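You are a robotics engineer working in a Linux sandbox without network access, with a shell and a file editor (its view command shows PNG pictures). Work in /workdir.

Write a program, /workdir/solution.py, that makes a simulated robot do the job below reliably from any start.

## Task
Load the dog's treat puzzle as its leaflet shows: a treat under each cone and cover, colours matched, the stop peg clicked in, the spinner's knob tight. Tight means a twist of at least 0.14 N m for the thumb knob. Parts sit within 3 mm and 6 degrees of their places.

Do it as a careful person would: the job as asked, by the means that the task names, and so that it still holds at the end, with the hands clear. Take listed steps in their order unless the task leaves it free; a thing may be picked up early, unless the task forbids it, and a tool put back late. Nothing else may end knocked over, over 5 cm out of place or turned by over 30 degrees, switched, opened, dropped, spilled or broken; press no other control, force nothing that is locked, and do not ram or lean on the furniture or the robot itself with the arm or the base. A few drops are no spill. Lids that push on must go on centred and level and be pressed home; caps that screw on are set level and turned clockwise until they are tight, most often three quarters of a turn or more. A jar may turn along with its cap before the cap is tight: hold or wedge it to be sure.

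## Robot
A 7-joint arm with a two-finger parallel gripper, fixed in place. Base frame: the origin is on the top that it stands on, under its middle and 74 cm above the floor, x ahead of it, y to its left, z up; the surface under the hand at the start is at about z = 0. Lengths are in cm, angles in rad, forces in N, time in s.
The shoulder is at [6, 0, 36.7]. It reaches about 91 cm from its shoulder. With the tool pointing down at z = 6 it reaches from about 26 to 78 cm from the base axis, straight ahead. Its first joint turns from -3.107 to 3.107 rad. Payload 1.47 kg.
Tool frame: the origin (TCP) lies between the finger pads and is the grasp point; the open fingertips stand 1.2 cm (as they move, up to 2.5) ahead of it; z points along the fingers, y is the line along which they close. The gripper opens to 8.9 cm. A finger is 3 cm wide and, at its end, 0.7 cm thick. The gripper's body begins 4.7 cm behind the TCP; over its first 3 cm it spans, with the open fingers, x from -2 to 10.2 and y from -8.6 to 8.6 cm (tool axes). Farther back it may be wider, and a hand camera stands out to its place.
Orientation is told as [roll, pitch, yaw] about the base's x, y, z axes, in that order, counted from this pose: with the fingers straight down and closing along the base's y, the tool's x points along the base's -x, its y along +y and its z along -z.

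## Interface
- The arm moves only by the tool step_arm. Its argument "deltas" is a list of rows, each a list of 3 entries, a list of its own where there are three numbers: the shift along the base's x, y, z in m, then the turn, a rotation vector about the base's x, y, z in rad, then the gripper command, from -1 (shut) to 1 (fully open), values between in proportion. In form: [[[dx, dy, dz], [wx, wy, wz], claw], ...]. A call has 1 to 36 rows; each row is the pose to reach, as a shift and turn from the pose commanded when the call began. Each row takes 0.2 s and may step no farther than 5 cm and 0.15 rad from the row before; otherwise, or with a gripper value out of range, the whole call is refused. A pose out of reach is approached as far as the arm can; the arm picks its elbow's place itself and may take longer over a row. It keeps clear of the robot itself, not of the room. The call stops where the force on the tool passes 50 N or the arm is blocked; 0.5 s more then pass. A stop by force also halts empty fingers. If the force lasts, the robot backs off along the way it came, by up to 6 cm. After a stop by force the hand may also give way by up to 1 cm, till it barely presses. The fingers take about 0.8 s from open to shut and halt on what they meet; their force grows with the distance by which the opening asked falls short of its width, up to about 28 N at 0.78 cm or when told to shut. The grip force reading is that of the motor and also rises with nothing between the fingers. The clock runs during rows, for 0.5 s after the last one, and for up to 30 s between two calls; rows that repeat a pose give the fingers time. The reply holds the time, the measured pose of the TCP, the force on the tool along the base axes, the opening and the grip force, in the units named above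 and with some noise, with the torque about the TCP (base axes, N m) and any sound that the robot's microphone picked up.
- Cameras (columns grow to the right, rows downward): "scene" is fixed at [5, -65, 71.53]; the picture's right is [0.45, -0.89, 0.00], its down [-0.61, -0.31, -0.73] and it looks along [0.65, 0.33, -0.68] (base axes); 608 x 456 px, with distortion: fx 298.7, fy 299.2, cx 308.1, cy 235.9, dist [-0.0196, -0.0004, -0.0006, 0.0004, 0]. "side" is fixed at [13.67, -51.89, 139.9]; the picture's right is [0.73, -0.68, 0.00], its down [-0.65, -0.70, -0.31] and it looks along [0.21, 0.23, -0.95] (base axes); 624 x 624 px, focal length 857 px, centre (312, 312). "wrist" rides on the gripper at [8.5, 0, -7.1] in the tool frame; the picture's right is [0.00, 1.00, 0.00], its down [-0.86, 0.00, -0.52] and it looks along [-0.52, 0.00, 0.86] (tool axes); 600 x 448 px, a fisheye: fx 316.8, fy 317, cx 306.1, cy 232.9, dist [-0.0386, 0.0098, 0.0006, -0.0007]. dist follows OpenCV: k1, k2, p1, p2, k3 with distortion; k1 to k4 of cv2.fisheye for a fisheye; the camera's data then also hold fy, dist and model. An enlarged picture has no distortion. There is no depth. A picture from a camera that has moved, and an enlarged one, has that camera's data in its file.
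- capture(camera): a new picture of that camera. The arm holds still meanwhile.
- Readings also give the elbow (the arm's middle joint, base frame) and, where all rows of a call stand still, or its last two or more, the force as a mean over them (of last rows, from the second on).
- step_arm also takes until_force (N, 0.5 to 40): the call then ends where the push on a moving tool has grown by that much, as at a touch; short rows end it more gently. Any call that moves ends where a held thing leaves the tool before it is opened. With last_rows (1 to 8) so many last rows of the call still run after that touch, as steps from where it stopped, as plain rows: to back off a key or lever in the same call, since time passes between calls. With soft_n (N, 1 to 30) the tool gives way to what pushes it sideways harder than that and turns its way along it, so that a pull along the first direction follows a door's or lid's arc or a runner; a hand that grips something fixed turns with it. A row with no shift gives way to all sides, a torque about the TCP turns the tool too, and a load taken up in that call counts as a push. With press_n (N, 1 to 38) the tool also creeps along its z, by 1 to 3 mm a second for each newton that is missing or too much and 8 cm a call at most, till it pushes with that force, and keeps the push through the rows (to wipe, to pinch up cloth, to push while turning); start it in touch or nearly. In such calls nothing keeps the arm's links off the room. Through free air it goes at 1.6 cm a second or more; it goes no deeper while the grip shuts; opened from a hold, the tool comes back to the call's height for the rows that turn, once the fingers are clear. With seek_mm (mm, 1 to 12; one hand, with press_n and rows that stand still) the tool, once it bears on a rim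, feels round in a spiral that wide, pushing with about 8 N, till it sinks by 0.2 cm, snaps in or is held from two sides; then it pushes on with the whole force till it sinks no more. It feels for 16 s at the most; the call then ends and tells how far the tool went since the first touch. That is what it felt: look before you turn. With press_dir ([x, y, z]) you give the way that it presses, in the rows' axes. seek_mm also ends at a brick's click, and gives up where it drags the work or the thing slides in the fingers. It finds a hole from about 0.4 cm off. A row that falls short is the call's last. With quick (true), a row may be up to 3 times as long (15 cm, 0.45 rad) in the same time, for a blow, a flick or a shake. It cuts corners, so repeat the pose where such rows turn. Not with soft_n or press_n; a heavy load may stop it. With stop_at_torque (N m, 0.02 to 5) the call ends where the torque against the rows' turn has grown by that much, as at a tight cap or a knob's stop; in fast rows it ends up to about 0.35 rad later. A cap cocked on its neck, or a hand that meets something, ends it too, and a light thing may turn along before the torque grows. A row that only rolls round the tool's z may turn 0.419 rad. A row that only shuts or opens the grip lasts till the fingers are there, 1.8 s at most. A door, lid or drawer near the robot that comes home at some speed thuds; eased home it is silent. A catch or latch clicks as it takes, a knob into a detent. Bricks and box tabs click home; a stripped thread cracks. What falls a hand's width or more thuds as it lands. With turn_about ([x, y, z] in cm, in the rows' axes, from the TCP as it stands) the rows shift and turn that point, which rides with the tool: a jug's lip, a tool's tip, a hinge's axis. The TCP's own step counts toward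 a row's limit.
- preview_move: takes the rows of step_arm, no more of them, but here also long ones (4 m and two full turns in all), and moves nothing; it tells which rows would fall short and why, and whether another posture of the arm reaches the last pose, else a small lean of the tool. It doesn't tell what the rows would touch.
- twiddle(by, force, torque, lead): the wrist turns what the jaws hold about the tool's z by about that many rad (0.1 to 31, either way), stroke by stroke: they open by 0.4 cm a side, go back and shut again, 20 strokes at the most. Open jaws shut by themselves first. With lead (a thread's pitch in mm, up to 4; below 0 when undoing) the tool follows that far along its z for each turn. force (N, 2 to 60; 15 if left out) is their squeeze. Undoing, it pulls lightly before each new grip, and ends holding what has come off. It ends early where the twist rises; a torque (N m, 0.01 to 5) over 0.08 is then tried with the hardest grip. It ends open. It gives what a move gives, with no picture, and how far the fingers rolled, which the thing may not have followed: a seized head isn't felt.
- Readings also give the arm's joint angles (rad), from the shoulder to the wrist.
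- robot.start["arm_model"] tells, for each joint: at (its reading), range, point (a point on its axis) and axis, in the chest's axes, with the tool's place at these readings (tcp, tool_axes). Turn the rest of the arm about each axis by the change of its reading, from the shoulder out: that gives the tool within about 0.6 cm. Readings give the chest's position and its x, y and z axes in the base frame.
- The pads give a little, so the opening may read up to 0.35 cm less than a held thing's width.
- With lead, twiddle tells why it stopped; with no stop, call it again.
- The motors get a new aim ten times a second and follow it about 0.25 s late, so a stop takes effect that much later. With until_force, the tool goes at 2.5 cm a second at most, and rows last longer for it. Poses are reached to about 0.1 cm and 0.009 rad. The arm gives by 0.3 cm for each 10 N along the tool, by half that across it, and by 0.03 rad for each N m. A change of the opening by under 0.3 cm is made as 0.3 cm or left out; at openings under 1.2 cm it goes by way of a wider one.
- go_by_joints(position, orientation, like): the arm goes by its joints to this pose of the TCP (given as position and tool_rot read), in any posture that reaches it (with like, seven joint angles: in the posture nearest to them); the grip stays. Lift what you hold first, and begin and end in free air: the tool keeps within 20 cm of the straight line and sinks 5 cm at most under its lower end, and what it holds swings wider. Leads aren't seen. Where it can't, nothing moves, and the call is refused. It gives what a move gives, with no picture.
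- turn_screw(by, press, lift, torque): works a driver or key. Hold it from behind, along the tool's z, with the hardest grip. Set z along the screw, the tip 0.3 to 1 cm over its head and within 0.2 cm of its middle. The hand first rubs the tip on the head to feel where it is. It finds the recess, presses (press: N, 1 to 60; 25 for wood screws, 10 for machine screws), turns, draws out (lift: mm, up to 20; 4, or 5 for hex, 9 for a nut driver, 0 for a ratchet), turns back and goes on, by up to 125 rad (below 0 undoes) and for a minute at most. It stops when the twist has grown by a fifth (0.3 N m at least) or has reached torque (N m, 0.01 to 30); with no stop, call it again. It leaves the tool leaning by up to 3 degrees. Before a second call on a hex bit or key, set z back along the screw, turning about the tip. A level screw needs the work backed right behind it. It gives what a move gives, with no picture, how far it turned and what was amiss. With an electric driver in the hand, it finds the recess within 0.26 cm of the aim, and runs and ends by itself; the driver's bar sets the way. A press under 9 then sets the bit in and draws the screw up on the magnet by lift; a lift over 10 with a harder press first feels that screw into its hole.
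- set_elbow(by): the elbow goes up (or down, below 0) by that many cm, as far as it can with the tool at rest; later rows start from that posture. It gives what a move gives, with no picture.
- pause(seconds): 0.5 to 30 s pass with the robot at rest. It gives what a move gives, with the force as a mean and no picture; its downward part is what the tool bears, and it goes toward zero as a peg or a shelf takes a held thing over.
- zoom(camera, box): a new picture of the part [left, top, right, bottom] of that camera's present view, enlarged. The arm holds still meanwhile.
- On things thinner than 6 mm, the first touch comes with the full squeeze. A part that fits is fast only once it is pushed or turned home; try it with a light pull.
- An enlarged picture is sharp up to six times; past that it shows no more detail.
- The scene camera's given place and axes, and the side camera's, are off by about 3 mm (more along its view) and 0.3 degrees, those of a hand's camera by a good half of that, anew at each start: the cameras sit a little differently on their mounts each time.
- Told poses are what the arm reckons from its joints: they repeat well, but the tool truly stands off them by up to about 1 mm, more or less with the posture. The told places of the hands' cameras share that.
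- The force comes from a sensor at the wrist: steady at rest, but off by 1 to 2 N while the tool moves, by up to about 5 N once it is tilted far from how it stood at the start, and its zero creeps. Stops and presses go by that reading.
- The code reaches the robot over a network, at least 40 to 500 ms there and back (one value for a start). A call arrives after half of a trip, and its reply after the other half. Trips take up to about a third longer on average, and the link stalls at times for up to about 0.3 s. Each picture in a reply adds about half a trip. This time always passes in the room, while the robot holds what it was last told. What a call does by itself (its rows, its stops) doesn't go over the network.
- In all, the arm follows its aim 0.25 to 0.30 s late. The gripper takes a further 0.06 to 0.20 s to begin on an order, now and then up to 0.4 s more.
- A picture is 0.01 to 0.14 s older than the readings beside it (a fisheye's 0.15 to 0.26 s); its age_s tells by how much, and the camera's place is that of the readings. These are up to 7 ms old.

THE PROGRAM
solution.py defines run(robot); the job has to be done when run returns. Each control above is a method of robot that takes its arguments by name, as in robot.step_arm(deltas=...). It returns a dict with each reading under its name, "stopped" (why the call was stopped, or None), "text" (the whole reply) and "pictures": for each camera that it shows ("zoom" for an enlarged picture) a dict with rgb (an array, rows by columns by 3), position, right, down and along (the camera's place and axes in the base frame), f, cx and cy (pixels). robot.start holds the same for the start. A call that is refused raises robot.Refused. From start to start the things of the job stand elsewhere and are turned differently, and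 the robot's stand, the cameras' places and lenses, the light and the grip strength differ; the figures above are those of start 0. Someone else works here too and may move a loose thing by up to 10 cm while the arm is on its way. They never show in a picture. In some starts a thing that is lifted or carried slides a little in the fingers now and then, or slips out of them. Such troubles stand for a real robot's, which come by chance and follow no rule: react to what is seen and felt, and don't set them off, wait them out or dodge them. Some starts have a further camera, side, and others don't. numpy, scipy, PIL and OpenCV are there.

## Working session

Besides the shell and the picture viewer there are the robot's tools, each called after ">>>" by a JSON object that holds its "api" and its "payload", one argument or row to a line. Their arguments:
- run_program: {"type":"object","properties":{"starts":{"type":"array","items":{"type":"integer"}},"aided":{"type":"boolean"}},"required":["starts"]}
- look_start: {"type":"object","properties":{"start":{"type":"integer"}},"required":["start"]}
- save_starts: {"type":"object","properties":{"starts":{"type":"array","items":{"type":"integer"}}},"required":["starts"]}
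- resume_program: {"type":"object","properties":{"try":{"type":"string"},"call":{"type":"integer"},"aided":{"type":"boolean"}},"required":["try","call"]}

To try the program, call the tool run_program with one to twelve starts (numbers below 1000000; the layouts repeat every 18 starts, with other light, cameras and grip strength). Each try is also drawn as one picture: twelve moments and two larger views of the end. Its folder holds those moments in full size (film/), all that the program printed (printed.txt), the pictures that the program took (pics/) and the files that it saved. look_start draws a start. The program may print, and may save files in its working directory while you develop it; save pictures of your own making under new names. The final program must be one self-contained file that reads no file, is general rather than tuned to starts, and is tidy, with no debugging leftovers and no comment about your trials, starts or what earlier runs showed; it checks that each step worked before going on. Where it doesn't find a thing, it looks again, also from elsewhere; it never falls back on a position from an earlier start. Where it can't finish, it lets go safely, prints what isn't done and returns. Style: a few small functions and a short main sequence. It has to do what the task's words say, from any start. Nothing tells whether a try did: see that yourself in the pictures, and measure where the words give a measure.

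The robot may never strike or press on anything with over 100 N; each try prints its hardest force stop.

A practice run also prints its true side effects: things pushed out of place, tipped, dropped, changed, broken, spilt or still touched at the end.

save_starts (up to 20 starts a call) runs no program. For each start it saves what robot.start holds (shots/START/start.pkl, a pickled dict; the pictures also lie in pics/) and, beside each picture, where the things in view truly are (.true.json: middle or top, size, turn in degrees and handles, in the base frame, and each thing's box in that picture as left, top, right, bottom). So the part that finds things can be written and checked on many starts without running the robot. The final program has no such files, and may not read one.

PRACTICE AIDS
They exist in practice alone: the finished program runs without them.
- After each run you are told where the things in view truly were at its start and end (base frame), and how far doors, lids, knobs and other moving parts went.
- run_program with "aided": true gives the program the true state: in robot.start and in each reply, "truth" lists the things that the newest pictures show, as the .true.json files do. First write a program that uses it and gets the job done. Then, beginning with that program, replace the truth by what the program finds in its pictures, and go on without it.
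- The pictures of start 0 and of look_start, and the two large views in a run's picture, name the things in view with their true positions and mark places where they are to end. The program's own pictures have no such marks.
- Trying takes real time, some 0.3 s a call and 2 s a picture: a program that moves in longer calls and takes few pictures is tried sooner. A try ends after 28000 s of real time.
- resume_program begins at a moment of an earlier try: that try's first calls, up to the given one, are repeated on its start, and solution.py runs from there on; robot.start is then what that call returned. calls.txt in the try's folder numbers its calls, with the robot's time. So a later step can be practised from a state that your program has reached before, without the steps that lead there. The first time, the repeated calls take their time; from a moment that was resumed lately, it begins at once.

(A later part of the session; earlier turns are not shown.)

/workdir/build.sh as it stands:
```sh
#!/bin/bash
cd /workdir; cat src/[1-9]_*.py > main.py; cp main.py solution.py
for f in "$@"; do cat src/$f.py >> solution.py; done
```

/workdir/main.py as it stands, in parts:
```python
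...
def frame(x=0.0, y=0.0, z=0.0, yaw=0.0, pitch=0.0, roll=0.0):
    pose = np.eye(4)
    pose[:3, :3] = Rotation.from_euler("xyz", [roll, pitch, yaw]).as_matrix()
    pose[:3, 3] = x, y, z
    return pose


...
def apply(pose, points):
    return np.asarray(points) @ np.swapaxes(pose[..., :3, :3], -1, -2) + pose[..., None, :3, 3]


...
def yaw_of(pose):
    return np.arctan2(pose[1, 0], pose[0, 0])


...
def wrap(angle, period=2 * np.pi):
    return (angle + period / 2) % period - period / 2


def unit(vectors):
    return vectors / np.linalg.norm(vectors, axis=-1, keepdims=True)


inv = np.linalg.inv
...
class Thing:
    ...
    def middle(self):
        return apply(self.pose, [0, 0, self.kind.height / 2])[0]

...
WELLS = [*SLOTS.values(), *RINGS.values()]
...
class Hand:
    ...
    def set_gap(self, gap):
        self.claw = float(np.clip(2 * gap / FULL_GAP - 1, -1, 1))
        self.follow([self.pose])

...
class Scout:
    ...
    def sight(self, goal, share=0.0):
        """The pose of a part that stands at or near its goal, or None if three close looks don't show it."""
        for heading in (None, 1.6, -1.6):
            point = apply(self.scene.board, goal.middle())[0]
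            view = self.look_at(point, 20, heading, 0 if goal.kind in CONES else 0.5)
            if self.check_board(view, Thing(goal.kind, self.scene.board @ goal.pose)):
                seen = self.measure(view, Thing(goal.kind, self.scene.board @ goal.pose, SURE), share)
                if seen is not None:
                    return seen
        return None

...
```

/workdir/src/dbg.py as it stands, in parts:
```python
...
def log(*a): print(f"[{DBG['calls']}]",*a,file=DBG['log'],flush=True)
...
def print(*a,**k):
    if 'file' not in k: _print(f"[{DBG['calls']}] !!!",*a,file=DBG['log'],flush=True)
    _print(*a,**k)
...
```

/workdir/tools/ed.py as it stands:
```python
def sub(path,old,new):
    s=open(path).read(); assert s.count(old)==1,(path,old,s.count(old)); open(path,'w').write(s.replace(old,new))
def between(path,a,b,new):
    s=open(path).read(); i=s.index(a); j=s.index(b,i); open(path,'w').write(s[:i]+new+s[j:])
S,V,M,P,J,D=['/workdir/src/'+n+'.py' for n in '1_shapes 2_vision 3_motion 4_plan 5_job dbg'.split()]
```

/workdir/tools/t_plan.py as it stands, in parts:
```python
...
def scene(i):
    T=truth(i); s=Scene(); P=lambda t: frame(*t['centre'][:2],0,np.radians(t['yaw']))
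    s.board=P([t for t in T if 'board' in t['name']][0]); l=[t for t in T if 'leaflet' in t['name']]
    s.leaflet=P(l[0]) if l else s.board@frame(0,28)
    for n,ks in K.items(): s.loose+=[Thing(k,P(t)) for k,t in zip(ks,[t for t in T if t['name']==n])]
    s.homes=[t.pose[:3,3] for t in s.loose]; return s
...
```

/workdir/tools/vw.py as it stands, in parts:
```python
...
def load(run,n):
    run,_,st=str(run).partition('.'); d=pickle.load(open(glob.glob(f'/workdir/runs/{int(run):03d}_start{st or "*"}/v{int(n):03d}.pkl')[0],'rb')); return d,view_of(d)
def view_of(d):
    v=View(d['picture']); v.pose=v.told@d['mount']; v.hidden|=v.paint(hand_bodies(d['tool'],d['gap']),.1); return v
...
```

View /tmp/m.png

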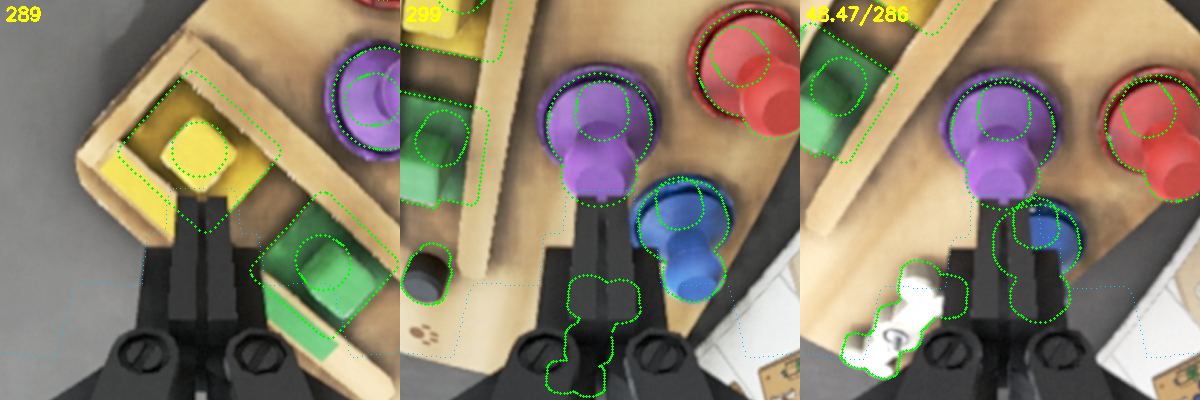

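```bash
cd /workdir; export PYTHONPATH=tools:$PYTHONPATH; cat > /tmp/e.py <<'EOF'
from ed import *
sub(J,'''        for heading in (None, 1.6, -1.6):
            point = apply(self.scene.board, goal.middle())[0]''','''        if self.hand.gap < 3:
            self.hand.set_gap(3.5)
        for heading in (None, 1.6, -1.6):
            point = apply(self.scene.board, goal.middle())[0]''')
EOF
python3 /tmp/e.py; ./build.sh; cat > tools/t_final.py <<'EOF'
from vw import *
import re
out=[]
for r in sorted(sum((glob.glob(f'/workdir/runs/{r}*') for r in sys.argv[1:]),[])):
    D=[pickle.load(open(f,'rb')) for f in sorted(glob.glob(r+'/v*.pkl'))]
    D=[d for d in D if d['board'] is not None and 1<=len(d['fitted'])<=5 and any('board' in t['name'] for t in d['truth'])]
    b=[t for t in D[-1]['truth'] if 'board' in t['name']][0]
    y0=np.radians(b['yaw']); yaw=y0+np.clip(np.median([wrap(yaw_of(d['board'])-y0) for d in D]),-.0087,.0087); B=frame(*b['centre'][:2],0,yaw)
    T={}
    for d in D:
        for t in d['truth']:
            if 'treat' in t['name']:
                p=apply(inv(B),t['centre'])[0]; k=np.linalg.norm(np.array(WELLS)-p[:2],axis=1).argmin()
                if np.linalg.norm(p[:2]-WELLS[k])<.8 and p[2]<1.9: T[k]=p[:2]-WELLS[k]
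    out+=[(k,*v) for k,v in T.items()]
    big=[(k,v) for k,v in T.items() if np.linalg.norm(v)>.24]
    if big: print(r[-11:],big)
out=np.array(out); n=np.linalg.norm(out[:,1:],axis=1); print(len(n),np.percentile(n,[50,80,90,95,99,100]))
for k in range(5): print(k,out[out[:,0]==k,1:].mean(0),out[out[:,0]==k,1:].std(0))
EOF
python3 tools/t_final.py 046 047 048
```

```text
046_start23 [(np.int64(4), array([-0.03,  0.3 ]))]
046_start24 [(np.int64(3), array([-0.21, -0.15]))]
047_start30 [(np.int64(0), array([0.04, 0.26])), (np.int64(3), array([-0.24,  0.  ]))]
047_start31 [(np.int64(1), array([-0.31,  0.07]))]
048_start49 [(np.int64(3), array([-0.28,  0.09]))]
120 [0.11 0.16 0.2  0.22 0.3  0.32]
0 [-0.01  0.04] [0.08 0.08]
1 [-0.04  0.03] [0.1  0.08]
2 [-0.02  0.03] [0.08 0.09]
3 [-0.06 -0.  ] [0.09 0.09]
4 [0.01 0.02] [0.08 0.09]
```

```bash
cd /workdir; export PYTHONPATH=tools:$PYTHONPATH; cat > tools/t_tre.py <<'EOF'
from vw import *
import re
rows=[]
for r in sorted(sum((glob.glob(f'/workdir/runs/{r}*') for r in sys.argv[1:]),[])):
    F={int(f[-7:-4]):pickle.load(open(f,'rb')) for f in sorted(glob.glob(r+'/v*.pkl'))}
    D=[d for d in F.values() if d['board'] is not None and 1<=len(d['fitted'])<=5 and any('board' in t['name'] for t in d['truth'])]
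    b=[t for t in D[-1]['truth'] if 'board' in t['name']][0]
    y0=np.radians(b['yaw']); yaw=y0+np.clip(np.median([wrap(yaw_of(d['board'])-y0) for d in D]),-.0087,.0087); B=frame(*b['centre'][:2],0,yaw)
    for l in open(r+'/log.txt'):
        m=re.match(r'\[(\d+)\] confirm: seen \[(.*?)\] RESULT treat',l)
        if m and int(m[1]) in F and len(F[int(m[1])]['fitted'])<=5:
            d=F[int(m[1])]; v=view_of(d); seen=np.array(m[2].split(),float); aim=apply(inv(B),apply(v.pose,[0,0,20])[0])[0]
            k=np.linalg.norm(np.array(WELLS)-aim[:2],axis=1).argmin()
            p=min((apply(inv(B),t['centre'])[0] for t in d['truth'] if 'treat' in t['name']),key=lambda p:np.linalg.norm(p[:2]-WELLS[k]))
            rows.append((r[-11:],int(m[1]),k,seen,p[:2]-WELLS[k],inv(B)@v.pose))
pickle.dump(rows,open('/tmp/tre.pkl','wb'))
E=np.array([s-t for _,_,_,s,t,_ in rows]); C=np.array([c for *_,c in rows]); K=np.array([r[2] for r in rows])
R=unit(C[:,:2,0]); U=R[:,::-1]*[-1,1]; L=np.column_stack([(E*R).sum(1),(E*U).sum(1)])
print(len(E),'board frame',E.mean(0),E.std(0),'cam frame',L.mean(0),L.std(0))
for k in range(5): print(k,E[K==k].mean(0),E[K==k].std(0),L[K==k].mean(0))
runs=np.array([r[0] for r in rows]); print('within run',np.vstack([E[runs==r]-E[runs==r].mean(0) for r in set(runs)]).std(0))
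for r,e,l in zip(rows,E,L):
    if np.linalg.norm(e)>.17: print(r[:5],e,l,r[5][2,2].round(2))
EOF
python3 tools/t_tre.py 046 047 048
```

```text
164 board frame [ 0.07 -0.03] [0.05 0.06] cam frame [-0.02  0.02] [0.07 0.08]
0 [ 0.07 -0.05] [0.05 0.07] [-0.02  0.03]
1 [ 0.08 -0.06] [0.05 0.05] [-0.05  0.  ]
2 [ 0.05 -0.03] [0.05 0.07] [-0.    0.02]
3 [ 0.08 -0.02] [0.04 0.05] [0.   0.03]
4 [ 0.06 -0.02] [0.04 0.06] [-0.01  0.04]
within run [0.04 0.05]
('046_start20', 30, np.int64(0), array([ 0.1 , -0.04]), array([-0.02,  0.13])) [ 0.12 -0.17] [-0.09  0.19] -1.0
('046_start20', 74, np.int64(2), array([ 0.04, -0.14]), array([-0.11, -0.06])) [ 0.15 -0.08] [-0.12  0.12] -1.0
('046_start22', 63, np.int64(1), array([-0.48, -0.2 ]), array([-0.63, -0.08])) [ 0.15 -0.12] [-0.06  0.18] -1.0
('046_start23', 30, np.int64(0), array([0.21, 0.07]), array([0.03, 0.05])) [0.18 0.02] [ 0.18 -0.04] -1.0
('047_start28', 45, np.int64(1), array([-0.14, -0.24]), array([-0.21, -0.08])) [ 0.07 -0.16] [ 0.03 -0.17] -1.0
('047_start31', 49, np.int64(1), array([-0.09,  0.05]), array([-0.31,  0.07])) [ 0.22 -0.02] [-0.2  0.1] -1.0
('047_start34', 31, np.int64(0), array([ 0.04, -0.01]), array([-0.06,  0.13])) [ 0.1  -0.14] [-0.16  0.07] -1.0
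('047_start34', 47, np.int64(1), array([-0.05, -0.1 ]), array([-0.2 ,  0.05])) [ 0.15 -0.15] [-0.21  0.02] -1.0
('047_start34', 133, np.int64(1), array([-0.08, -0.09]), array([-0.2 ,  0.05])) [ 0.12 -0.14] [-0.18  0.03] -1.0
('047_start35', 46, np.int64(0), array([ 0.01, -0.05]), array([-0.11,  0.09])) [ 0.12 -0.14] [-0.07  0.17] -1.0
```

```bash
cd /workdir && wc -l src/*.py && ls runs 2>/dev/null | tail -5; ls
```

```text
  238 src/1_shapes.py
  424 src/2_vision.py
  191 src/3_motion.py
  246 src/4_plan.py
  568 src/5_job.py
   99 src/dbg.py
   35 src/x_drop.py
   39 src/x_job.py
   18 src/x_reach.py
   11 src/x_res.py
    5 src/x_t.py
 1874 total
048_start46
048_start47
048_start49
048_start50
048_start52
bak
base.py
board_views.pkl
build.sh
log.txt
main.py
part_views.pkl
pics
q.txt
runs
shots
solution.py
src
start0
tools
```

```bash
cd /workdir && cat src/1_shapes.py src/2_vision.py
```

```text
"""Load the dog's treat puzzle in the leaflet's order: treats, covers, stop peg, cones, spinner, knob.

Lengths are in cm and angles in rad. A pose is a 4 x 4 matrix; a part's origin is the middle of its foot.
Things are found by fitting their outlines to the edges in the hand camera's pictures.
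"""
from contextlib import suppress
from copy import copy
from dataclasses import dataclass, field
from itertools import product

import cv2
import numpy as np
from scipy.ndimage import gaussian_filter1d
from scipy.optimize import least_squares
from scipy.spatial.transform import Rotation


class Trouble(Exception):
    """A step did not work."""


# ---------------------------------------------------------------- poses

def frame(x=0.0, y=0.0, z=0.0, yaw=0.0, pitch=0.0, roll=0.0):
    pose = np.eye(4)
    pose[:3, :3] = Rotation.from_euler("xyz", [roll, pitch, yaw]).as_matrix()
    pose[:3, 3] = x, y, z
    return pose


def twist(delta):
    """The pose given by a shift and a rotation vector."""
    pose = np.eye(4)
    pose[:3, :3] = cv2.Rodrigues(np.array(delta[3:], float))[0]
    pose[:3, 3] = delta[:3]
    return pose


def apply(pose, points):
    return np.asarray(points) @ np.swapaxes(pose[..., :3, :3], -1, -2) + pose[..., None, :3, 3]


def shifted(pose, shift):
    return twist([*shift, 0, 0, 0]) @ pose


def raised(pose, height):
    return shifted(pose, (0, 0, height))


def apart(a, b):
    """The level distance between two poses."""
    return np.linalg.norm(a[:2, 3] - b[:2, 3])


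def yaw_of(pose):
    return np.arctan2(pose[1, 0], pose[0, 0])


def tilt_of(pose):
    return np.arccos(np.clip(pose[2, 2], -1, 1))


def wrap(angle, period=2 * np.pi):
    return (angle + period / 2) % period - period / 2


def unit(vectors):
    return vectors / np.linalg.norm(vectors, axis=-1, keepdims=True)


inv = np.linalg.inv


# ---------------------------------------------------------------- shapes

class Solid:
    """A convex body: a rectangle of half sizes `core` at `at`, padded by a radius at each (radius, height)."""

    def __init__(self, profile, at=(0, 0), core=(0, 0)):
        self.at, self.core = np.array(at, float), np.array(core, float)
        self.radius = max(radius for radius, _ in profile)
        self.low, self.high = profile[0][1], profile[-1][1]
        angles = (np.arange(32) + 0.5) * np.pi / 16
        rim = np.column_stack([np.cos(angles), np.sin(angles)])
        self.points = np.unique(np.vstack([
            np.column_stack([self.at + np.sign(rim) * self.core + radius * rim, np.full(len(rim), height)])
            for radius, height in profile]), axis=0)

    def distance(self, points):
        outside = abs(points[..., :2] - self.at) - self.core
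        level = np.linalg.norm(np.maximum(outside, 0), axis=-1) + np.minimum(outside.max(-1), 0) - self.radius
        upright = np.maximum(self.low - points[..., 2], points[..., 2] - self.high)
        return np.hypot(np.maximum(level, 0), np.maximum(upright, 0)) + np.minimum(np.maximum(level, upright), 0)


def block(half, low, high, at=(0, 0), corner=0.0):
    return Solid([(corner, low), (corner, high)], at, np.subtract(half, corner))


@dataclass(eq=False)
class Kind:
    name: str
    colour: str
    solids: list
    width: float  # between the pads
    grip_height: float  # of the fingertips over the part's foot
    twists: tuple = (0.0,)  # the hand's headings on the part that give a sound grip
    symmetry: int = 24  # the number of turns that leave the part the same
    squeeze: float = 1.0  # how far under its width the fingers are told to close
    tilts: tuple = (0.0, np.pi / 2, np.pi)  # at which it can come to rest
    count: int = 1
    slack: tuple = (0.4, 0.4, 0.06)  # by which it may seem off its place: along the board's x and y, and in its turn
    points: np.ndarray = field(init=False)

    def __post_init__(self):
        self.points = np.vstack([solid.points for solid in self.solids])
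        self.height = self.points[:, 2].max()
        self.model = {self.colour: self.solids}
        self.turns = np.array([frame(yaw=2 * np.pi * k / self.symmetry) for k in range(self.symmetry)])


SURE = 2.0  # the quality of a close sighting


@dataclass(eq=False)
class Thing:
    kind: Kind
    pose: np.ndarray
    quality: float = 0.0  # of the sighting that placed it

    def bodies(self):
        return [apply(self.pose, solid.points) for solid in self.kind.solids]

    def middle(self):
        return apply(self.pose, [0, 0, self.kind.height / 2])[0]

    def in_a_well(self):
        return abs(self.pose[2, 3] - WELL_FLOOR) < 0.01


def cover(colour):
    solids = [block((2.72, 2.52), 0.3, 0.6, corner=0.45), block((1.08, 1.08), 0.6, 3.35, corner=0.15)]
    return Kind(f"{colour} cover", colour, solids, 2.2, 1.9, (0.0, np.pi / 2), 2, tilts=(0.0, 2.1, np.pi),
                slack=(0.22, 0.6, 0.15))


def cone(colour):
    solids = [Solid([(2.3, 0), (2.3, 1.05), (1.1, 2.2)]), Solid([(1.1, 2.2), (1.1, 3.6)]),
              Solid([(1.1, 3.6), (1.42, 4.0), (1.42, 4.55), (0.9, 5.2)])]
    return Kind(f"{colour} cone", colour, solids, 2.8, 3.2, tilts=(0.0, 1.82))


TREAT = Kind("treat", "brown", [Solid([(1.24, 0), (1.24, 1.4), (1.05, 1.6)])], 2.5, 0.65,
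             squeeze=0.3, tilts=(0.0, np.pi / 2), count=5)
COVERS = [cover("yellow"), cover("green")]
PEG = Kind("stop peg", "black", [Solid([(1.0, 0), (1.0, 1.2)]), Solid([(1.35, 1.2), (1.35, 2.9), (1.05, 3.2)])],
           2.7, 1.7)
CONES = [cone("purple"), cone("blue"), cone("red")]
BONE = Kind("spinner", "white",
            [block((4.6, 0.92), 0, 1.6), Solid([(1.52, 0), (1.52, 1.6)])]
            + [Solid([(1.15, 0), (1.15, 1.45), (1.0, 1.6)], (x, y)) for x in (-4.6, 4.6) for y in (-0.95, 0.95)],
            3.0, 0.6, (0.0, 0.17, -0.17, 0.32, -0.32), 2, tilts=(0.0,))
KNOB = Kind("thumb knob", "orange", [Solid([(1.1, 0), (1.1, 1.2)]), Solid([(1.58, 1.2), (1.58, 2.6), (1.4, 2.8)])],
            3.2, 1.4)
KINDS = [TREAT, *COVERS, PEG, *CONES, BONE, KNOB]

# The board, in its own frame: x runs along the covers' channel towards its mouth, the rings lie at +y.
BOARD_TOP, WELL_FLOOR, PEG_FLOOR = 2.72, 0.9, 1.52
CHANNEL_Y = -6.2
RINGS = {"purple": (-7.0, 1.2), "blue": (-2.5, 6.8), "red": (-11.5, 6.8)}
SLOTS = {"yellow": (-11.5, CHANNEL_Y), "green": (-3.5, CHANNEL_Y)}
WELLS = [*SLOTS.values(), *RINGS.values()]
MOUTH = (7.3, CHANNEL_Y)
PEG_HOLE = (5.2, CHANNEL_Y)
POST, POST_SHOULDER, POST_TOP = (8.5, 4.5), 4.4, 5.6
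SLAB = block((16.05, 11.05), 0.1, BOARD_TOP, corner=2.2)
RAILS = [block((9.4, 0.85), BOARD_TOP, 4.1, (-5.6, CHANNEL_Y + side)) for side in (-2.75, 2.75)]
RAILS.append(block((0.4, 3.6), BOARD_TOP, 4.1, (-14.7, CHANNEL_Y)))
RING_SOLIDS = {colour: [Solid([(2.75, BOARD_TOP), (2.75, 3.45), (2.65, 3.56)], at)] for colour, at in RINGS.items()}
PATCHES = {colour: [block((2.7, 0.6), 4.11, 4.11, (x, -9.05))] for colour, (x, _) in SLOTS.items()}
BOARD_MODEL = {"wood": [SLAB], **RING_SOLIDS, **PATCHES}
BOARD_SOLIDS = [SLAB, *RAILS, *sum(RING_SOLIDS.values(), []), Solid([(0.7, BOARD_TOP), (0.7, POST_TOP)], POST)]

# Poses on the board at which little of a stray part would show: on another treat, in the channel, under the knob,
# and in a ring of its own colour, upright or cocked.
NOOKS = {TREAT: [frame(*well, WELL_FLOOR + 1.55, yaw) @ frame(0.5) for well in WELLS for yaw in (0, 2.1, 4.2)],
         BONE: [frame(*POST, BOARD_TOP, yaw) for yaw in np.arange(0, np.pi, 0.27)]}
NOOKS |= {kind: [frame(x, CHANNEL_Y, BOARD_TOP) for x in np.arange(-11.5, MOUTH[0], 1.2)] for kind in COVERS}
NOOKS |= {kind: [frame(*RINGS[kind.colour], BOARD_TOP, yaw) @ (frame(-0.5, 0, 0.4, pitch=0.35) if yaw else frame())
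                 for yaw in np.arange(7) * np.pi / 3] for kind in CONES}

# The leaflet leans back on its easel, from its foot at -y to its head.
LEAFLET_HALF, LEAFLET_FOOT, LEAFLET_HEAD = 21.0, np.array([-9.65, 0.0]), np.array([5.3, 26.5])
LEAFLET_FACE = np.array([[x, *edge] for x in (-LEAFLET_HALF, LEAFLET_HALF) for edge in (LEAFLET_FOOT, LEAFLET_HEAD)])
EASEL = np.vstack([LEAFLET_FACE, [[-LEAFLET_HALF, 9.65, 0], [LEAFLET_HALF, 9.65, 0]]])
EASEL_SLOPE = frame(0, *LEAFLET_FOOT, roll=-np.arctan2(*(LEAFLET_HEAD - LEAFLET_FOOT)))
EASEL_SOLID = block((LEAFLET_HALF + 0.1, 9), -10, 30.6, (0, 9))  # in the sloping frame
WALL = block((55, 10), 0, 100, (0, 21))
BACKYARD = [block((45, 20), 0, 27, (0, 31)), block((60, 10), 0, 100, (0, 42))]  # where both may be, in the board's frame

# The robot.
SHOULDER = np.array([6.0, 0.0, 36.7])
STAND = [block((13.8, 17.2), 7.0, 10.0, (0.2, 4.0)), Solid([(12.0, 0), (12.0, 7.0)]),
         Solid([(6.5, 10), (6.5, 42)], SHOULDER[:2]), Solid([(2.5, 10), (2.5, 120)], (-10, 17))]
LINKS = [frame(*SHOULDER), frame(), frame(0, 0, 29.3), frame(5.25), frame(-7.75, 0, 34.25), frame(), frame(-7.6, 0, 9.7)]
TOOL_LINK = frame(0, 0, 15, np.pi)
JOINT_AXES = np.eye(3)[[2, 1, 2, 1, 2, 1, 2]]
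JOINT_ENDS = np.array([[-3.05, -2.0, -3.05, 0.6, -3.05, -1.65, -3.05], [3.05, 2.05, 3.05, 3.27, 3.05, 3.1, 3.05]])
FULL_GAP = 8.9


def tip_reach(gap):
    """How far the fingertips stand ahead of the TCP."""
    return np.interp(gap, [0, 1.8, 2.7, 3.6, 4.5, 6.7, 8.9], [2.4, 2.5, 2.49, 2.44, 2.33, 1.91, 1.22])


def finger_boxes(gap):
    """The fingers and their links as boxes (x, y and z range) in the tool frame."""
    tip, inner = tip_reach(gap), gap / 2
    boxes = [((-1.5, 1.5), (inner, inner + 0.7), (tip - 1.6, tip)),
             ((-1.5, 1.5), (inner, inner + 1.1), (tip - 3.6, tip - 1.6)),
             ((-1.5, 1.5), (inner + 0.3, inner + 2.4), (tip - 5.6, tip - 3.2)),
             ((-1.3, 1.3), (inner + 0.6, 5.8 + gap / 3), (tip - 9.0, tip - 5.0))]
    return boxes + [(x, (-y[1], -y[0]), z) for x, y, z in boxes]


PALM_BOXES = [((-2.7, 2.7), (-5.3, 5.3), (-9.0, -4.7)), ((-3.7, 3.7), (-5.3, 5.3), (-19.0, -9.0)),
              ((-5.7, -3.0), (-2.5, 2.5), (-13.0, -8.3))]
CAMERA_BOX = ((6.8, 10.8), (-1.6, 1.6), (-10.5, -6.0))
CAMERA = twist([8.5, 0, -7.1, 0, 0, 0]) @ frame(pitch=-0.5435) @ frame(yaw=np.pi / 2)


def box_points(box, spacing):
    """Points on a box's faces."""
    axes = [np.linspace(low, high, int(np.ceil((high - low) / spacing)) + 1) for low, high in box]
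    points = np.stack(np.meshgrid(*axes), -1).reshape(-1, 3)
    return points[((points == points.min(0)) | (points == points.max(0))).any(1)]


# ---------------------------------------------------------------- pictures

HUES = {"red": (0, 2.5), "brown": (16, 1.6), "orange": (26, 1.6), "wood": (38, 1.0), "yellow": (54, 2.6),
        "green": (131, 1.0), "blue": (220, 1.8), "purple": (266, 1.8)}  # hue in degrees, and how narrow it is
SHADES = {"red": ((-25, 11), (0.45, 1)), "brown": ((-15, 24), (0.25, 0.66)), "orange": ((12, 35), (0.53, 1)),
          "yellow": ((36, 72), (0.5, 1)), "green": ((95, 165), (0.3, 1)), "blue": ((195, 240), (0.4, 1)),
          "purple": ((245, 300), (0.3, 1)), "white": ((0, 360), (0, 0.25)),
          "black": ((180, 255), (0.05, 0.25))}  # ranges of hue and saturation


class View:
    """A picture with its camera. `hidden` marks the pixels that say nothing about what is sought."""

    def __init__(self, picture):
        self.picture = picture
        self.told = np.eye(4)
        self.told[:3] = np.column_stack([picture[key] for key in ("right", "down", "along", "position")])
        self.pose = self.told
        self.focal = np.array([picture["f"], picture.get("fy", picture["f"])])
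        self.middle = np.array([picture["cx"], picture["cy"]]) - 0.5
        self.rgb = balanced(picture["rgb"])
        self.glare = np.clip((picture["rgb"][..., 0] - 235.0) / 12, 0, 1)
        self.hidden = np.zeros(self.rgb.shape[:2], bool)
        self.scores = {}
        if picture.get("model") == "fisheye":
            rows, columns = np.indices(self.hidden.shape)
            self.hidden = np.hypot(columns - self.middle[0], rows - self.middle[1]) > picture["f"]

    def stretch(self, angle):
        """The lens's image radius, in focal lengths, at this angle from its axis."""
        model, k = self.picture.get("model"), self.picture.get("dist")
        if model == "fisheye":
            return angle * np.polyval([*k[::-1], 1], angle ** 2)
        radius = np.tan(np.minimum(angle, 1.2))
        return radius * np.polyval([k[4], k[1], k[0], 1], radius ** 2) if model == "radial" else radius

    def project(self, points, pose=None):
        pose = self.pose if pose is None else pose
        local = (points - pose[:3, 3]) @ pose[:3, :3]
        off_axis = np.hypot(local[..., :1], local[..., 1:2]) + 1e-9
        return self.middle + self.focal * local[..., :2] * self.stretch(np.arctan2(off_axis, local[..., 2:])) / off_axis

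    def onto(self, pixels, height):
        """The points of a level plane that these pixels show."""
        flat = (np.asarray(pixels, float) - self.middle) / self.focal
        radius = np.linalg.norm(flat, axis=-1, keepdims=True) + 1e-9
        angles = np.linspace(0, 1.2, 400)
        angle = np.interp(radius, self.stretch(angles), angles)
        rays = np.concatenate([flat / radius * np.sin(angle), np.cos(angle)], -1) @ self.pose[:3, :3].T
        return self.pose[:3, 3] + rays * (height - self.pose[2, 3]) / np.minimum(rays[..., 2:], -1e-3)

    def scale(self, point):
        """Pixels to the cm at this point."""
        return self.focal[0] / np.linalg.norm(point - self.pose[:3, 3])

    def lookup(self, image, pixels, outside):
        columns, rows = np.moveaxis(np.rint(pixels).astype(int), -1, 0)
        inside = (columns >= 0) & (columns < image.shape[1]) & (rows >= 0) & (rows < image.shape[0])
        return np.where(inside, image[rows * inside, columns * inside], outside)

    def sees(self, points):
        return ~self.lookup(self.hidden, self.project(points), True)

    def paint(self, bodies, margin=0.0):
        """The pixels covered by these convex bodies, each given as points."""
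        mask = np.zeros(self.hidden.shape, np.uint8)
        for points in bodies:
            if len(points) < 10:
                steps = np.linspace(0, 1, 12)[:, None, None, None]
                points = (points[:, None] * steps + points * (1 - steps)).reshape(-1, 3)
            points = points[unit(points - self.pose[:3, 3]) @ self.pose[:3, 2] > 0.3]
            if len(points) > 2:
                hull = cv2.convexHull(np.rint(self.project(points)).astype(np.int32))
                cv2.fillConvexPoly(mask, hull, 1)
                cv2.polylines(mask, [hull], True, 1, 1 + int(2 * margin * self.scale(points.mean(0))))
        return mask > 0

    def without(self, bodies, margin=0.12):
        """A copy in which these bodies are hidden too."""
        view = copy(self)
        view.hidden = self.hidden | self.paint(bodies, margin)
        return view

    def score(self, colour):
        if colour not in self.scores:
            self.scores[colour] = colour_score(self.rgb, self.glare, colour).astype(np.float32)
        return self.scores[colour]

    def shade(self, colour):
        """The pixels that have this colour."""
< truncated lines 331-373 >
...urn (1000 * local[:, :2] / np.maximum(local[:, 2:], 0.5)).astype(np.float32)

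    rims = [points[cv2.convexHull(flat(points), returnPoints=False).ravel()] for points in bodies]
    places, directions = [], []
    for rim in rims:
        sides = np.roll(rim, -1, 0) - rim
        ends = np.concatenate([[0], np.cumsum(np.linalg.norm(sides, axis=1))])
        along = np.arange(spacing / 2, ends[-1], spacing)
        side = np.searchsorted(ends, along) - 1
        points = rim[side] + unit(sides[side]) * (along - ends[side])[:, None]
        free = np.ones(len(points), bool)
        for other in (flat(other) for other in rims if other is not rim):
            free &= [cv2.pointPolygonTest(other, pixel, True) < -1 for pixel in flat(points).tolist()]
        places.append(points[free])
        directions.append(unit(sides[side])[free])
    return np.vstack(places), np.vstack(directions)


def edges(view, colour, bodies, pose, reach):
    """Where the colour ends within `reach` of the outline: model points, their pixels, the normals, and how
    many of the outline's points were in view."""
    size = np.ptp(np.vstack(bodies), axis=0).max()
    points, directions = outline(view, bodies, pose, max(0.15, size / 45))
    world = apply(pose, points)
    pixels = view.project(world)
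    normals = unit(view.project(apply(pose, points + 0.01 * directions)) - pixels + 1e-9)[:, ::-1] * [1, -1]
    width = np.clip(reach * view.scale(world.mean(0)), 2.5, 60)
    clear = ~view.lookup(view.hidden, pixels[:, None] + normals[:, None] * np.array([[-3], [0], [3]]), True).any(1)
    points, pixels, normals = points[clear], pixels[clear], normals[clear]
    if not len(points):
        return points, pixels, normals, 0
    steps = np.arange(-width - 2, width + 2, 0.25)
    grid = (pixels[:, None] + normals[:, None] * steps[:, None]).astype(np.float32)
    profile = cv2.remap(view.score(colour), grid, None, cv2.INTER_LINEAR, borderMode=cv2.BORDER_REPLICATE)
    drop = -10 * gaussian_filter1d(profile, 4, axis=1, order=1, mode="nearest")
    drop[view.lookup(view.hidden, grid, True)] = 0
    best = (drop * np.exp(-0.5 * (steps / width) ** 2)).argmax(1)
    found = (drop[np.arange(len(best)), best] > 0.05) & (abs(steps[best]) < width)
    return points[found], (pixels + normals * steps[best, None])[found], normals[found], len(points)


class Match:
    """The edges that one view shows near a model's outlines."""

    def __init__(self, view, model, pose, reach):
        found = [edges(view, colour, [getattr(body, "points", body) for body in bodies], pose, reach)
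                 for colour, bodies in model.items()]
        self.view = view
        self.points, self.pixels, self.normals = (np.vstack([part[k] for part in found]) for k in range(3))
        self.in_view = sum(part[3] for part in found)
        self.scale = view.scale(pose[:3, 3])

    def errors(self, pose, bleed, camera=None):
        """Each edge's distance from the outline, in cm, if colours bleed outward by that many pixels."""
        pixels = self.view.project(apply(pose, self.points), camera)
        return (((pixels - self.pixels) * self.normals).sum(1) + bleed) / self.scale


@dataclass
class Fit:
    pose: np.ndarray
    hits: int  # the outline's points that lie on an edge
    share: float  # of those in view
    error: float

    def shows(self, kind):
        return self.hits > 12 and self.error < (0.1 if kind.colour in HUES else 0.13)


UPRIGHT = 0.12  # the most that a standing part seems to lean
ON_TABLE = (3, 3, 0, 0, 0, 1)


def bleed(value):
    return 1.0 + 1.8 * np.tanh(value / 5)


def fit(views, model, pose, spread, reaches):
    """The pose near this one that puts the model's outlines on the views' edges. `spread` tells how far each of
    the three shifts and turns, in the model's frame, may be expected to go."""
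    spread, delta = np.array(spread, float), np.zeros(7)
    for reach in reaches:
        matches = [Match(view, model, pose @ twist(delta[:6] * spread), reach) for view in views]
        noise = max(reach / 4, 0.4 / matches[0].scale)

        def errors(values):
            moved = pose @ twist(values[:6] * spread)
            misfit = np.concatenate([match.errors(moved, bleed(values[6])) for match in matches]) / noise
            return np.concatenate([np.sign(misfit) * np.sqrt(np.log1p(misfit ** 2)), values])

        delta = least_squares(errors, delta, method="lm", max_nfev=60).x
    pose = pose @ twist(delta[:6] * spread)
    misfit = abs(np.concatenate([match.errors(pose, bleed(delta[6])) for match in matches]))
    hits = misfit < max(0.12, 1.2 / matches[0].scale)
    in_view = max(sum(match.in_view for match in matches), 1)
    return Fit(pose, hits.sum(), hits.sum() / in_view, (np.minimum(misfit, 0.3).sum() + 0.3 * (in_view - len(hits))) / in_view)


def calibrate(views, board):
    """The hand camera's offset on its mount, from views of the board with different headings."""
    spread, values = np.array([0.2] * 3 + [0.004] * 3 + [1, 1, 0.1, 0]), np.zeros(10)

    def unpack(values):
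        scaled = values * spread
        return twist(scaled[:6]), board @ frame(scaled[6], scaled[7], 0, scaled[8])

    for reach in (0.6, 0.3, 0.15, 0.15):
        mount, pose = unpack(values)
        for view in views:
            view.pose = view.told @ mount
        matches = [Match(view, BOARD_MODEL, pose, reach) for view in views]

        def errors(values):
            mount, pose = unpack(values)
            misfit = np.concatenate([match.errors(pose, bleed(values[9]), match.view.told @ mount) for match in matches]) / (reach / 3)
            return np.concatenate([np.sign(misfit) * np.sqrt(np.log1p(misfit ** 2)), 3 * values])

        values = least_squares(errors, values, method="lm", max_nfev=100).x
    return unpack(values)


# ---------------------------------------------------------------- finding things

def best_poses(views, probes, places, yaws, count):
    """The level poses at which weighted probe points, (score of a view, points, weight), gather the most."""
    totals = np.zeros((len(yaws), len(places)))
    for view in views:
        for score, points, weight in probes:
            image = np.where(view.hidden, 0, score(view))
            for k, yaw in enumerate(yaws):
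                pixels = view.project(apply(frame(yaw=yaw), points) + places[:, None])
                totals[k] += weight * view.lookup(image, pixels, 0).mean(1)
    order = np.unravel_index(np.argsort(-totals, axis=None)[:count], totals.shape)
    return [frame(*places[place], yaws[yaw]) for yaw, place in zip(*order)]


def level_grid(xs, ys, height=0.0):
    return np.array([[x, y, height] for x in xs for y in ys])


def find_board(view):
    """The board's pose from one picture, or None."""
    def blurred(colour):
        return lambda view: cv2.GaussianBlur(np.minimum(view.score(colour), 0.3), (0, 0), 2)

    places = level_grid(np.arange(-40, 85, 1.5), np.arange(-80, 80, 1.5))
    places = places[view.lookup(view.score("wood"), view.project(places + [0, 0, BOARD_TOP]), 0) > 0.1]
    if not len(places):
        return None
    probes = [(blurred(colour), solids[0].points[::9], 1.0) for colour, solids in RING_SOLIDS.items()]
    probes += [(blurred(colour), level_grid((x - 1.5, x, x + 1.5), [-9.05], 4.1), 0.7) for colour, (x, _) in SLOTS.items()]
    probes += [(blurred("wood"), level_grid((2, 8, 14), (-9, 0, 9), BOARD_TOP), 1.0)]
    guesses = best_poses([view], probes, places, np.radians(np.arange(0, 360, 8)), 3)
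    found = max((fit([view], BOARD_MODEL, guess, ON_TABLE, (2, 1.2, 0.6, 0.3)) for guess in guesses),
                key=lambda found: found.hits)
    return found.pose if found.hits > 90 and found.share > 0.4 else None


def find_leaflet(views, board):
    """The leaflet's pose: a white face that stands behind the board, with dark table along its foot."""
    def paper(view):
        white = view.score("white")
        table = np.percentile(white[~view.hidden], 25)
        return cv2.blur(np.clip((white - table) / 0.2 - 2, -1, 1), (3, 3))

    def face(xs, ups):
        return np.array([[x, *(LEAFLET_FOOT + up * (LEAFLET_HEAD - LEAFLET_FOOT))] for x in xs for up in ups])

    across = np.linspace(-19.5, 19.5, 7)
    beside = np.vstack([level_grid(across, [-12.0]), level_grid((-24, 24), (-10, -7, -4))])
    probes = [(paper, face(across, (0.04, 0.3, 0.6, 0.95)), 1.0), (paper, face(across, [0.03]), 0.5), (paper, beside, -1.2)]
    places = apply(board, level_grid(np.arange(-36, 37, 2.0), np.arange(14, 52, 2.0)))
    guess = best_poses(views, probes, places, yaw_of(board) + np.radians(np.arange(-48, 49, 6)), 1)[0]
    return fit(views, {"white": [LEAFLET_FACE]}, guess, ON_TABLE, (2.5, 1.5, 0.8, 0.4))


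def blobs(view, kind, covered):
    """The outline of each patch that has the part's colour and isn't `covered`."""
    mask = view.score(kind.colour) > 0.17 if kind.colour in HUES else view.shade(kind.colour)
    mask = cv2.morphologyEx((mask & ~covered).astype(np.uint8), cv2.MORPH_OPEN, np.ones((3, 3), np.uint8))
    contours, _ = cv2.findContours(mask, cv2.RETR_EXTERNAL, cv2.CHAIN_APPROX_NONE)
    return [contour[:, 0] for contour in contours if len(contour) > 12]


def guesses(view, kind, contour):
    """Upright poses of the part that might explain this patch."""
    points = view.onto(contour, min(kind.height / 2, 1.0 if kind in COVERS else 9))
    (x, y), sides, angle = cv2.minAreaRect(points[:, :2].astype(np.float32))
    yaw = np.radians(angle) + (sides[1] > sides[0]) * np.pi / 2
    pose = frame(x, y, 0, yaw)
    if np.hypot(x - SHOULDER[0], y) > 100:
        return []
    expected = view.paint(Thing(kind, pose).bodies()).sum()
    if not 0.35 * expected < cv2.contourArea(contour) < 2.5 * expected:
        return []
    return [pose @ frame(yaw=turn) for turn in ((0, np.pi / 2) if kind in COVERS else (0,))]


def fit_part(views, kind, pose, rim=0.0, ring=()):
    """Fit a part that may have moved or turned on its support. It may stand in a hole with its rim at that height,
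    and a ring of its own colour may stand round it."""
    base = frame(*pose[:3, 3])
    lowest = [-np.inf, -np.inf, min(rim - pose[2, 3], kind.height - 0.2)]
    bodies = [np.maximum(body, lowest) for body in Thing(kind, inv(base) @ pose).bodies()] + [body - base[:3, 3] for body in ring]
    turning = kind.symmetry == 2 or tilt_of(pose) > UPRIGHT
    found = fit(views, {kind.colour: bodies}, base, (0.5, 0.5, 0, 0, 0, 0.2 * turning), (0.9, 0.5, 0.25, 0.15))
    found.pose = found.pose @ inv(base) @ pose
    return found


def has_colour(view, kind, pose):
    """Whether the picture has the part's colour inside its outline."""
    inside = view.paint(Thing(kind, pose).bodies()) & ~view.hidden
    coloured = view.shade(kind.colour) | (kind is PEG) & (view.rgb.max(2) < 28)
    return inside.sum() > 10 and coloured[inside].mean() > (0.25 if kind is PEG else 0.4)


def detect(view, kind, covered):
    """The fits of all parts of this kind that the view shows standing on the table."""
    found = []
    for contour in blobs(view, kind, covered):
        fits = [fit_part([view], kind, pose) for pose in guesses(view, kind, contour)]
        best = min(fits, key=lambda found: found.error, default=None)
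        if best and best.shows(kind) and has_colour(view, kind, best.pose):
            found.append(best)
    return found


def spots_of_colour(views, kind, centre, count):
    """The points near this centre where all the views show a patch of the part's colour and size."""
    steps = np.arange(-20, 20.1, 0.5)
    points = np.vstack([level_grid(centre[0] + steps, centre[1] + steps, height) for height in np.arange(0.9, 7, 0.7)])
    responses = []
    for view in views:
        size = kind.width * view.scale(centre) / 3
        score = np.where(view.hidden, np.median(view.score(kind.colour)), view.score(kind.colour))
        patches = cv2.GaussianBlur(score, (0, 0), size) - cv2.GaussianBlur(score, (0, 0), 2.5 * size)
        responses.append(view.lookup(np.where(view.hidden, 0, patches), view.project(points), 0))
    response, spots = np.sort(responses, axis=0)[-2:].min(0) + np.mean(responses, axis=0), []
    for _ in range(count):
        spots.append(points[response.argmax()])
        response[np.linalg.norm((points - spots[-1]) * [1, 1, 0.5], axis=1) < 2.5] = -np.inf
    return spots


def resting_poses(kind, point):
    """The poses in which a part can lie on the table with its bulk, which is an end of the spinner, over this point."""
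    for tilt in kind.tilts:
        part = Thing(kind, frame(4.4 * (kind is BONE), pitch=tilt))
        bulk = (0, 0) if kind is BONE else part.middle()[:2]
        pose = shifted(part.pose, -np.append(bulk, np.vstack(part.bodies())[:, 2].min() if tilt else 0))
        if tilt % np.pi or kind is BONE:
            yaws = np.arange(0, 6.2, np.pi / (10 if kind is BONE else 4))
        else:
            yaws = np.arange(4) * np.pi / 4 if kind in COVERS else [0.0]
        yield from (frame(*point[:2], 0, yaw) @ pose for yaw in yaws)


def fit_freely(views, kind, pose):
    """Fit a part that may lean on something, or lie on top of it."""
    middle = frame(z=kind.height / 2)
    spread = (1, 1, 1, 0.4, 0.4, 0.4 * (kind.symmetry == 2))
    found = fit(views, {kind.colour: Thing(kind, inv(middle)).bodies()}, pose @ middle, spread, (1.2, 0.8, 0.5, 0.25, 0.15))
    flipped = kind in (TREAT, BONE) and tilt_of(found.pose) > np.pi / 2  # these are the same either way up
    found.pose = found.pose @ frame(roll=np.pi * flipped) @ inv(middle)
    return found


def find_anyhow(views, kind, centre, floor, nooks):
    """The pose of a part near this centre or near one of the poses `nooks`, however it lies, or None.
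    `floor` gives the height under a point."""
    fits = [(fit_part if tilt_of(nook) < UPRIGHT else fit_freely)(views, kind, nook) for nook in nooks]
    for spot in spots_of_colour(views, kind, centre, 4):
        for pose in resting_poses(kind, spot):
            height = floor(kind, Thing(kind, pose).middle())
            fits.append(fit_part(views, kind, raised(pose, height), BOARD_TOP * (height > 0)))
    fits.sort(key=lambda found: found.error)
    free = sorted((fit_freely(views, kind, found.pose) for found in fits[:8]), key=lambda found: found.error)
    upended = frame(z=kind.height, roll=np.pi)
    free += [fit_freely(views, kind, found.pose @ upended) for found in free[:2]]
    doubts = [found.error + 0.012 * (tilt_of(found.pose) > UPRIGHT) for found in fits] + [found.error + 0.03 for found in free]
    for found in np.array(fits + free)[np.argsort(doubts)]:
        if (found.shows(kind) and found.hits > 40 and -0.6 < np.vstack(Thing(kind, found.pose).bodies())[:, 2].min() < 6
                and sum(has_colour(view, kind, found.pose) for view in views) >= 2):
            return found.pose
    return None


def hand_bodies(tool, gap):
    return [apply(tool, box_points(box, 1.0)) for box in finger_boxes(gap) + PALM_BOXES[:1]]
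```

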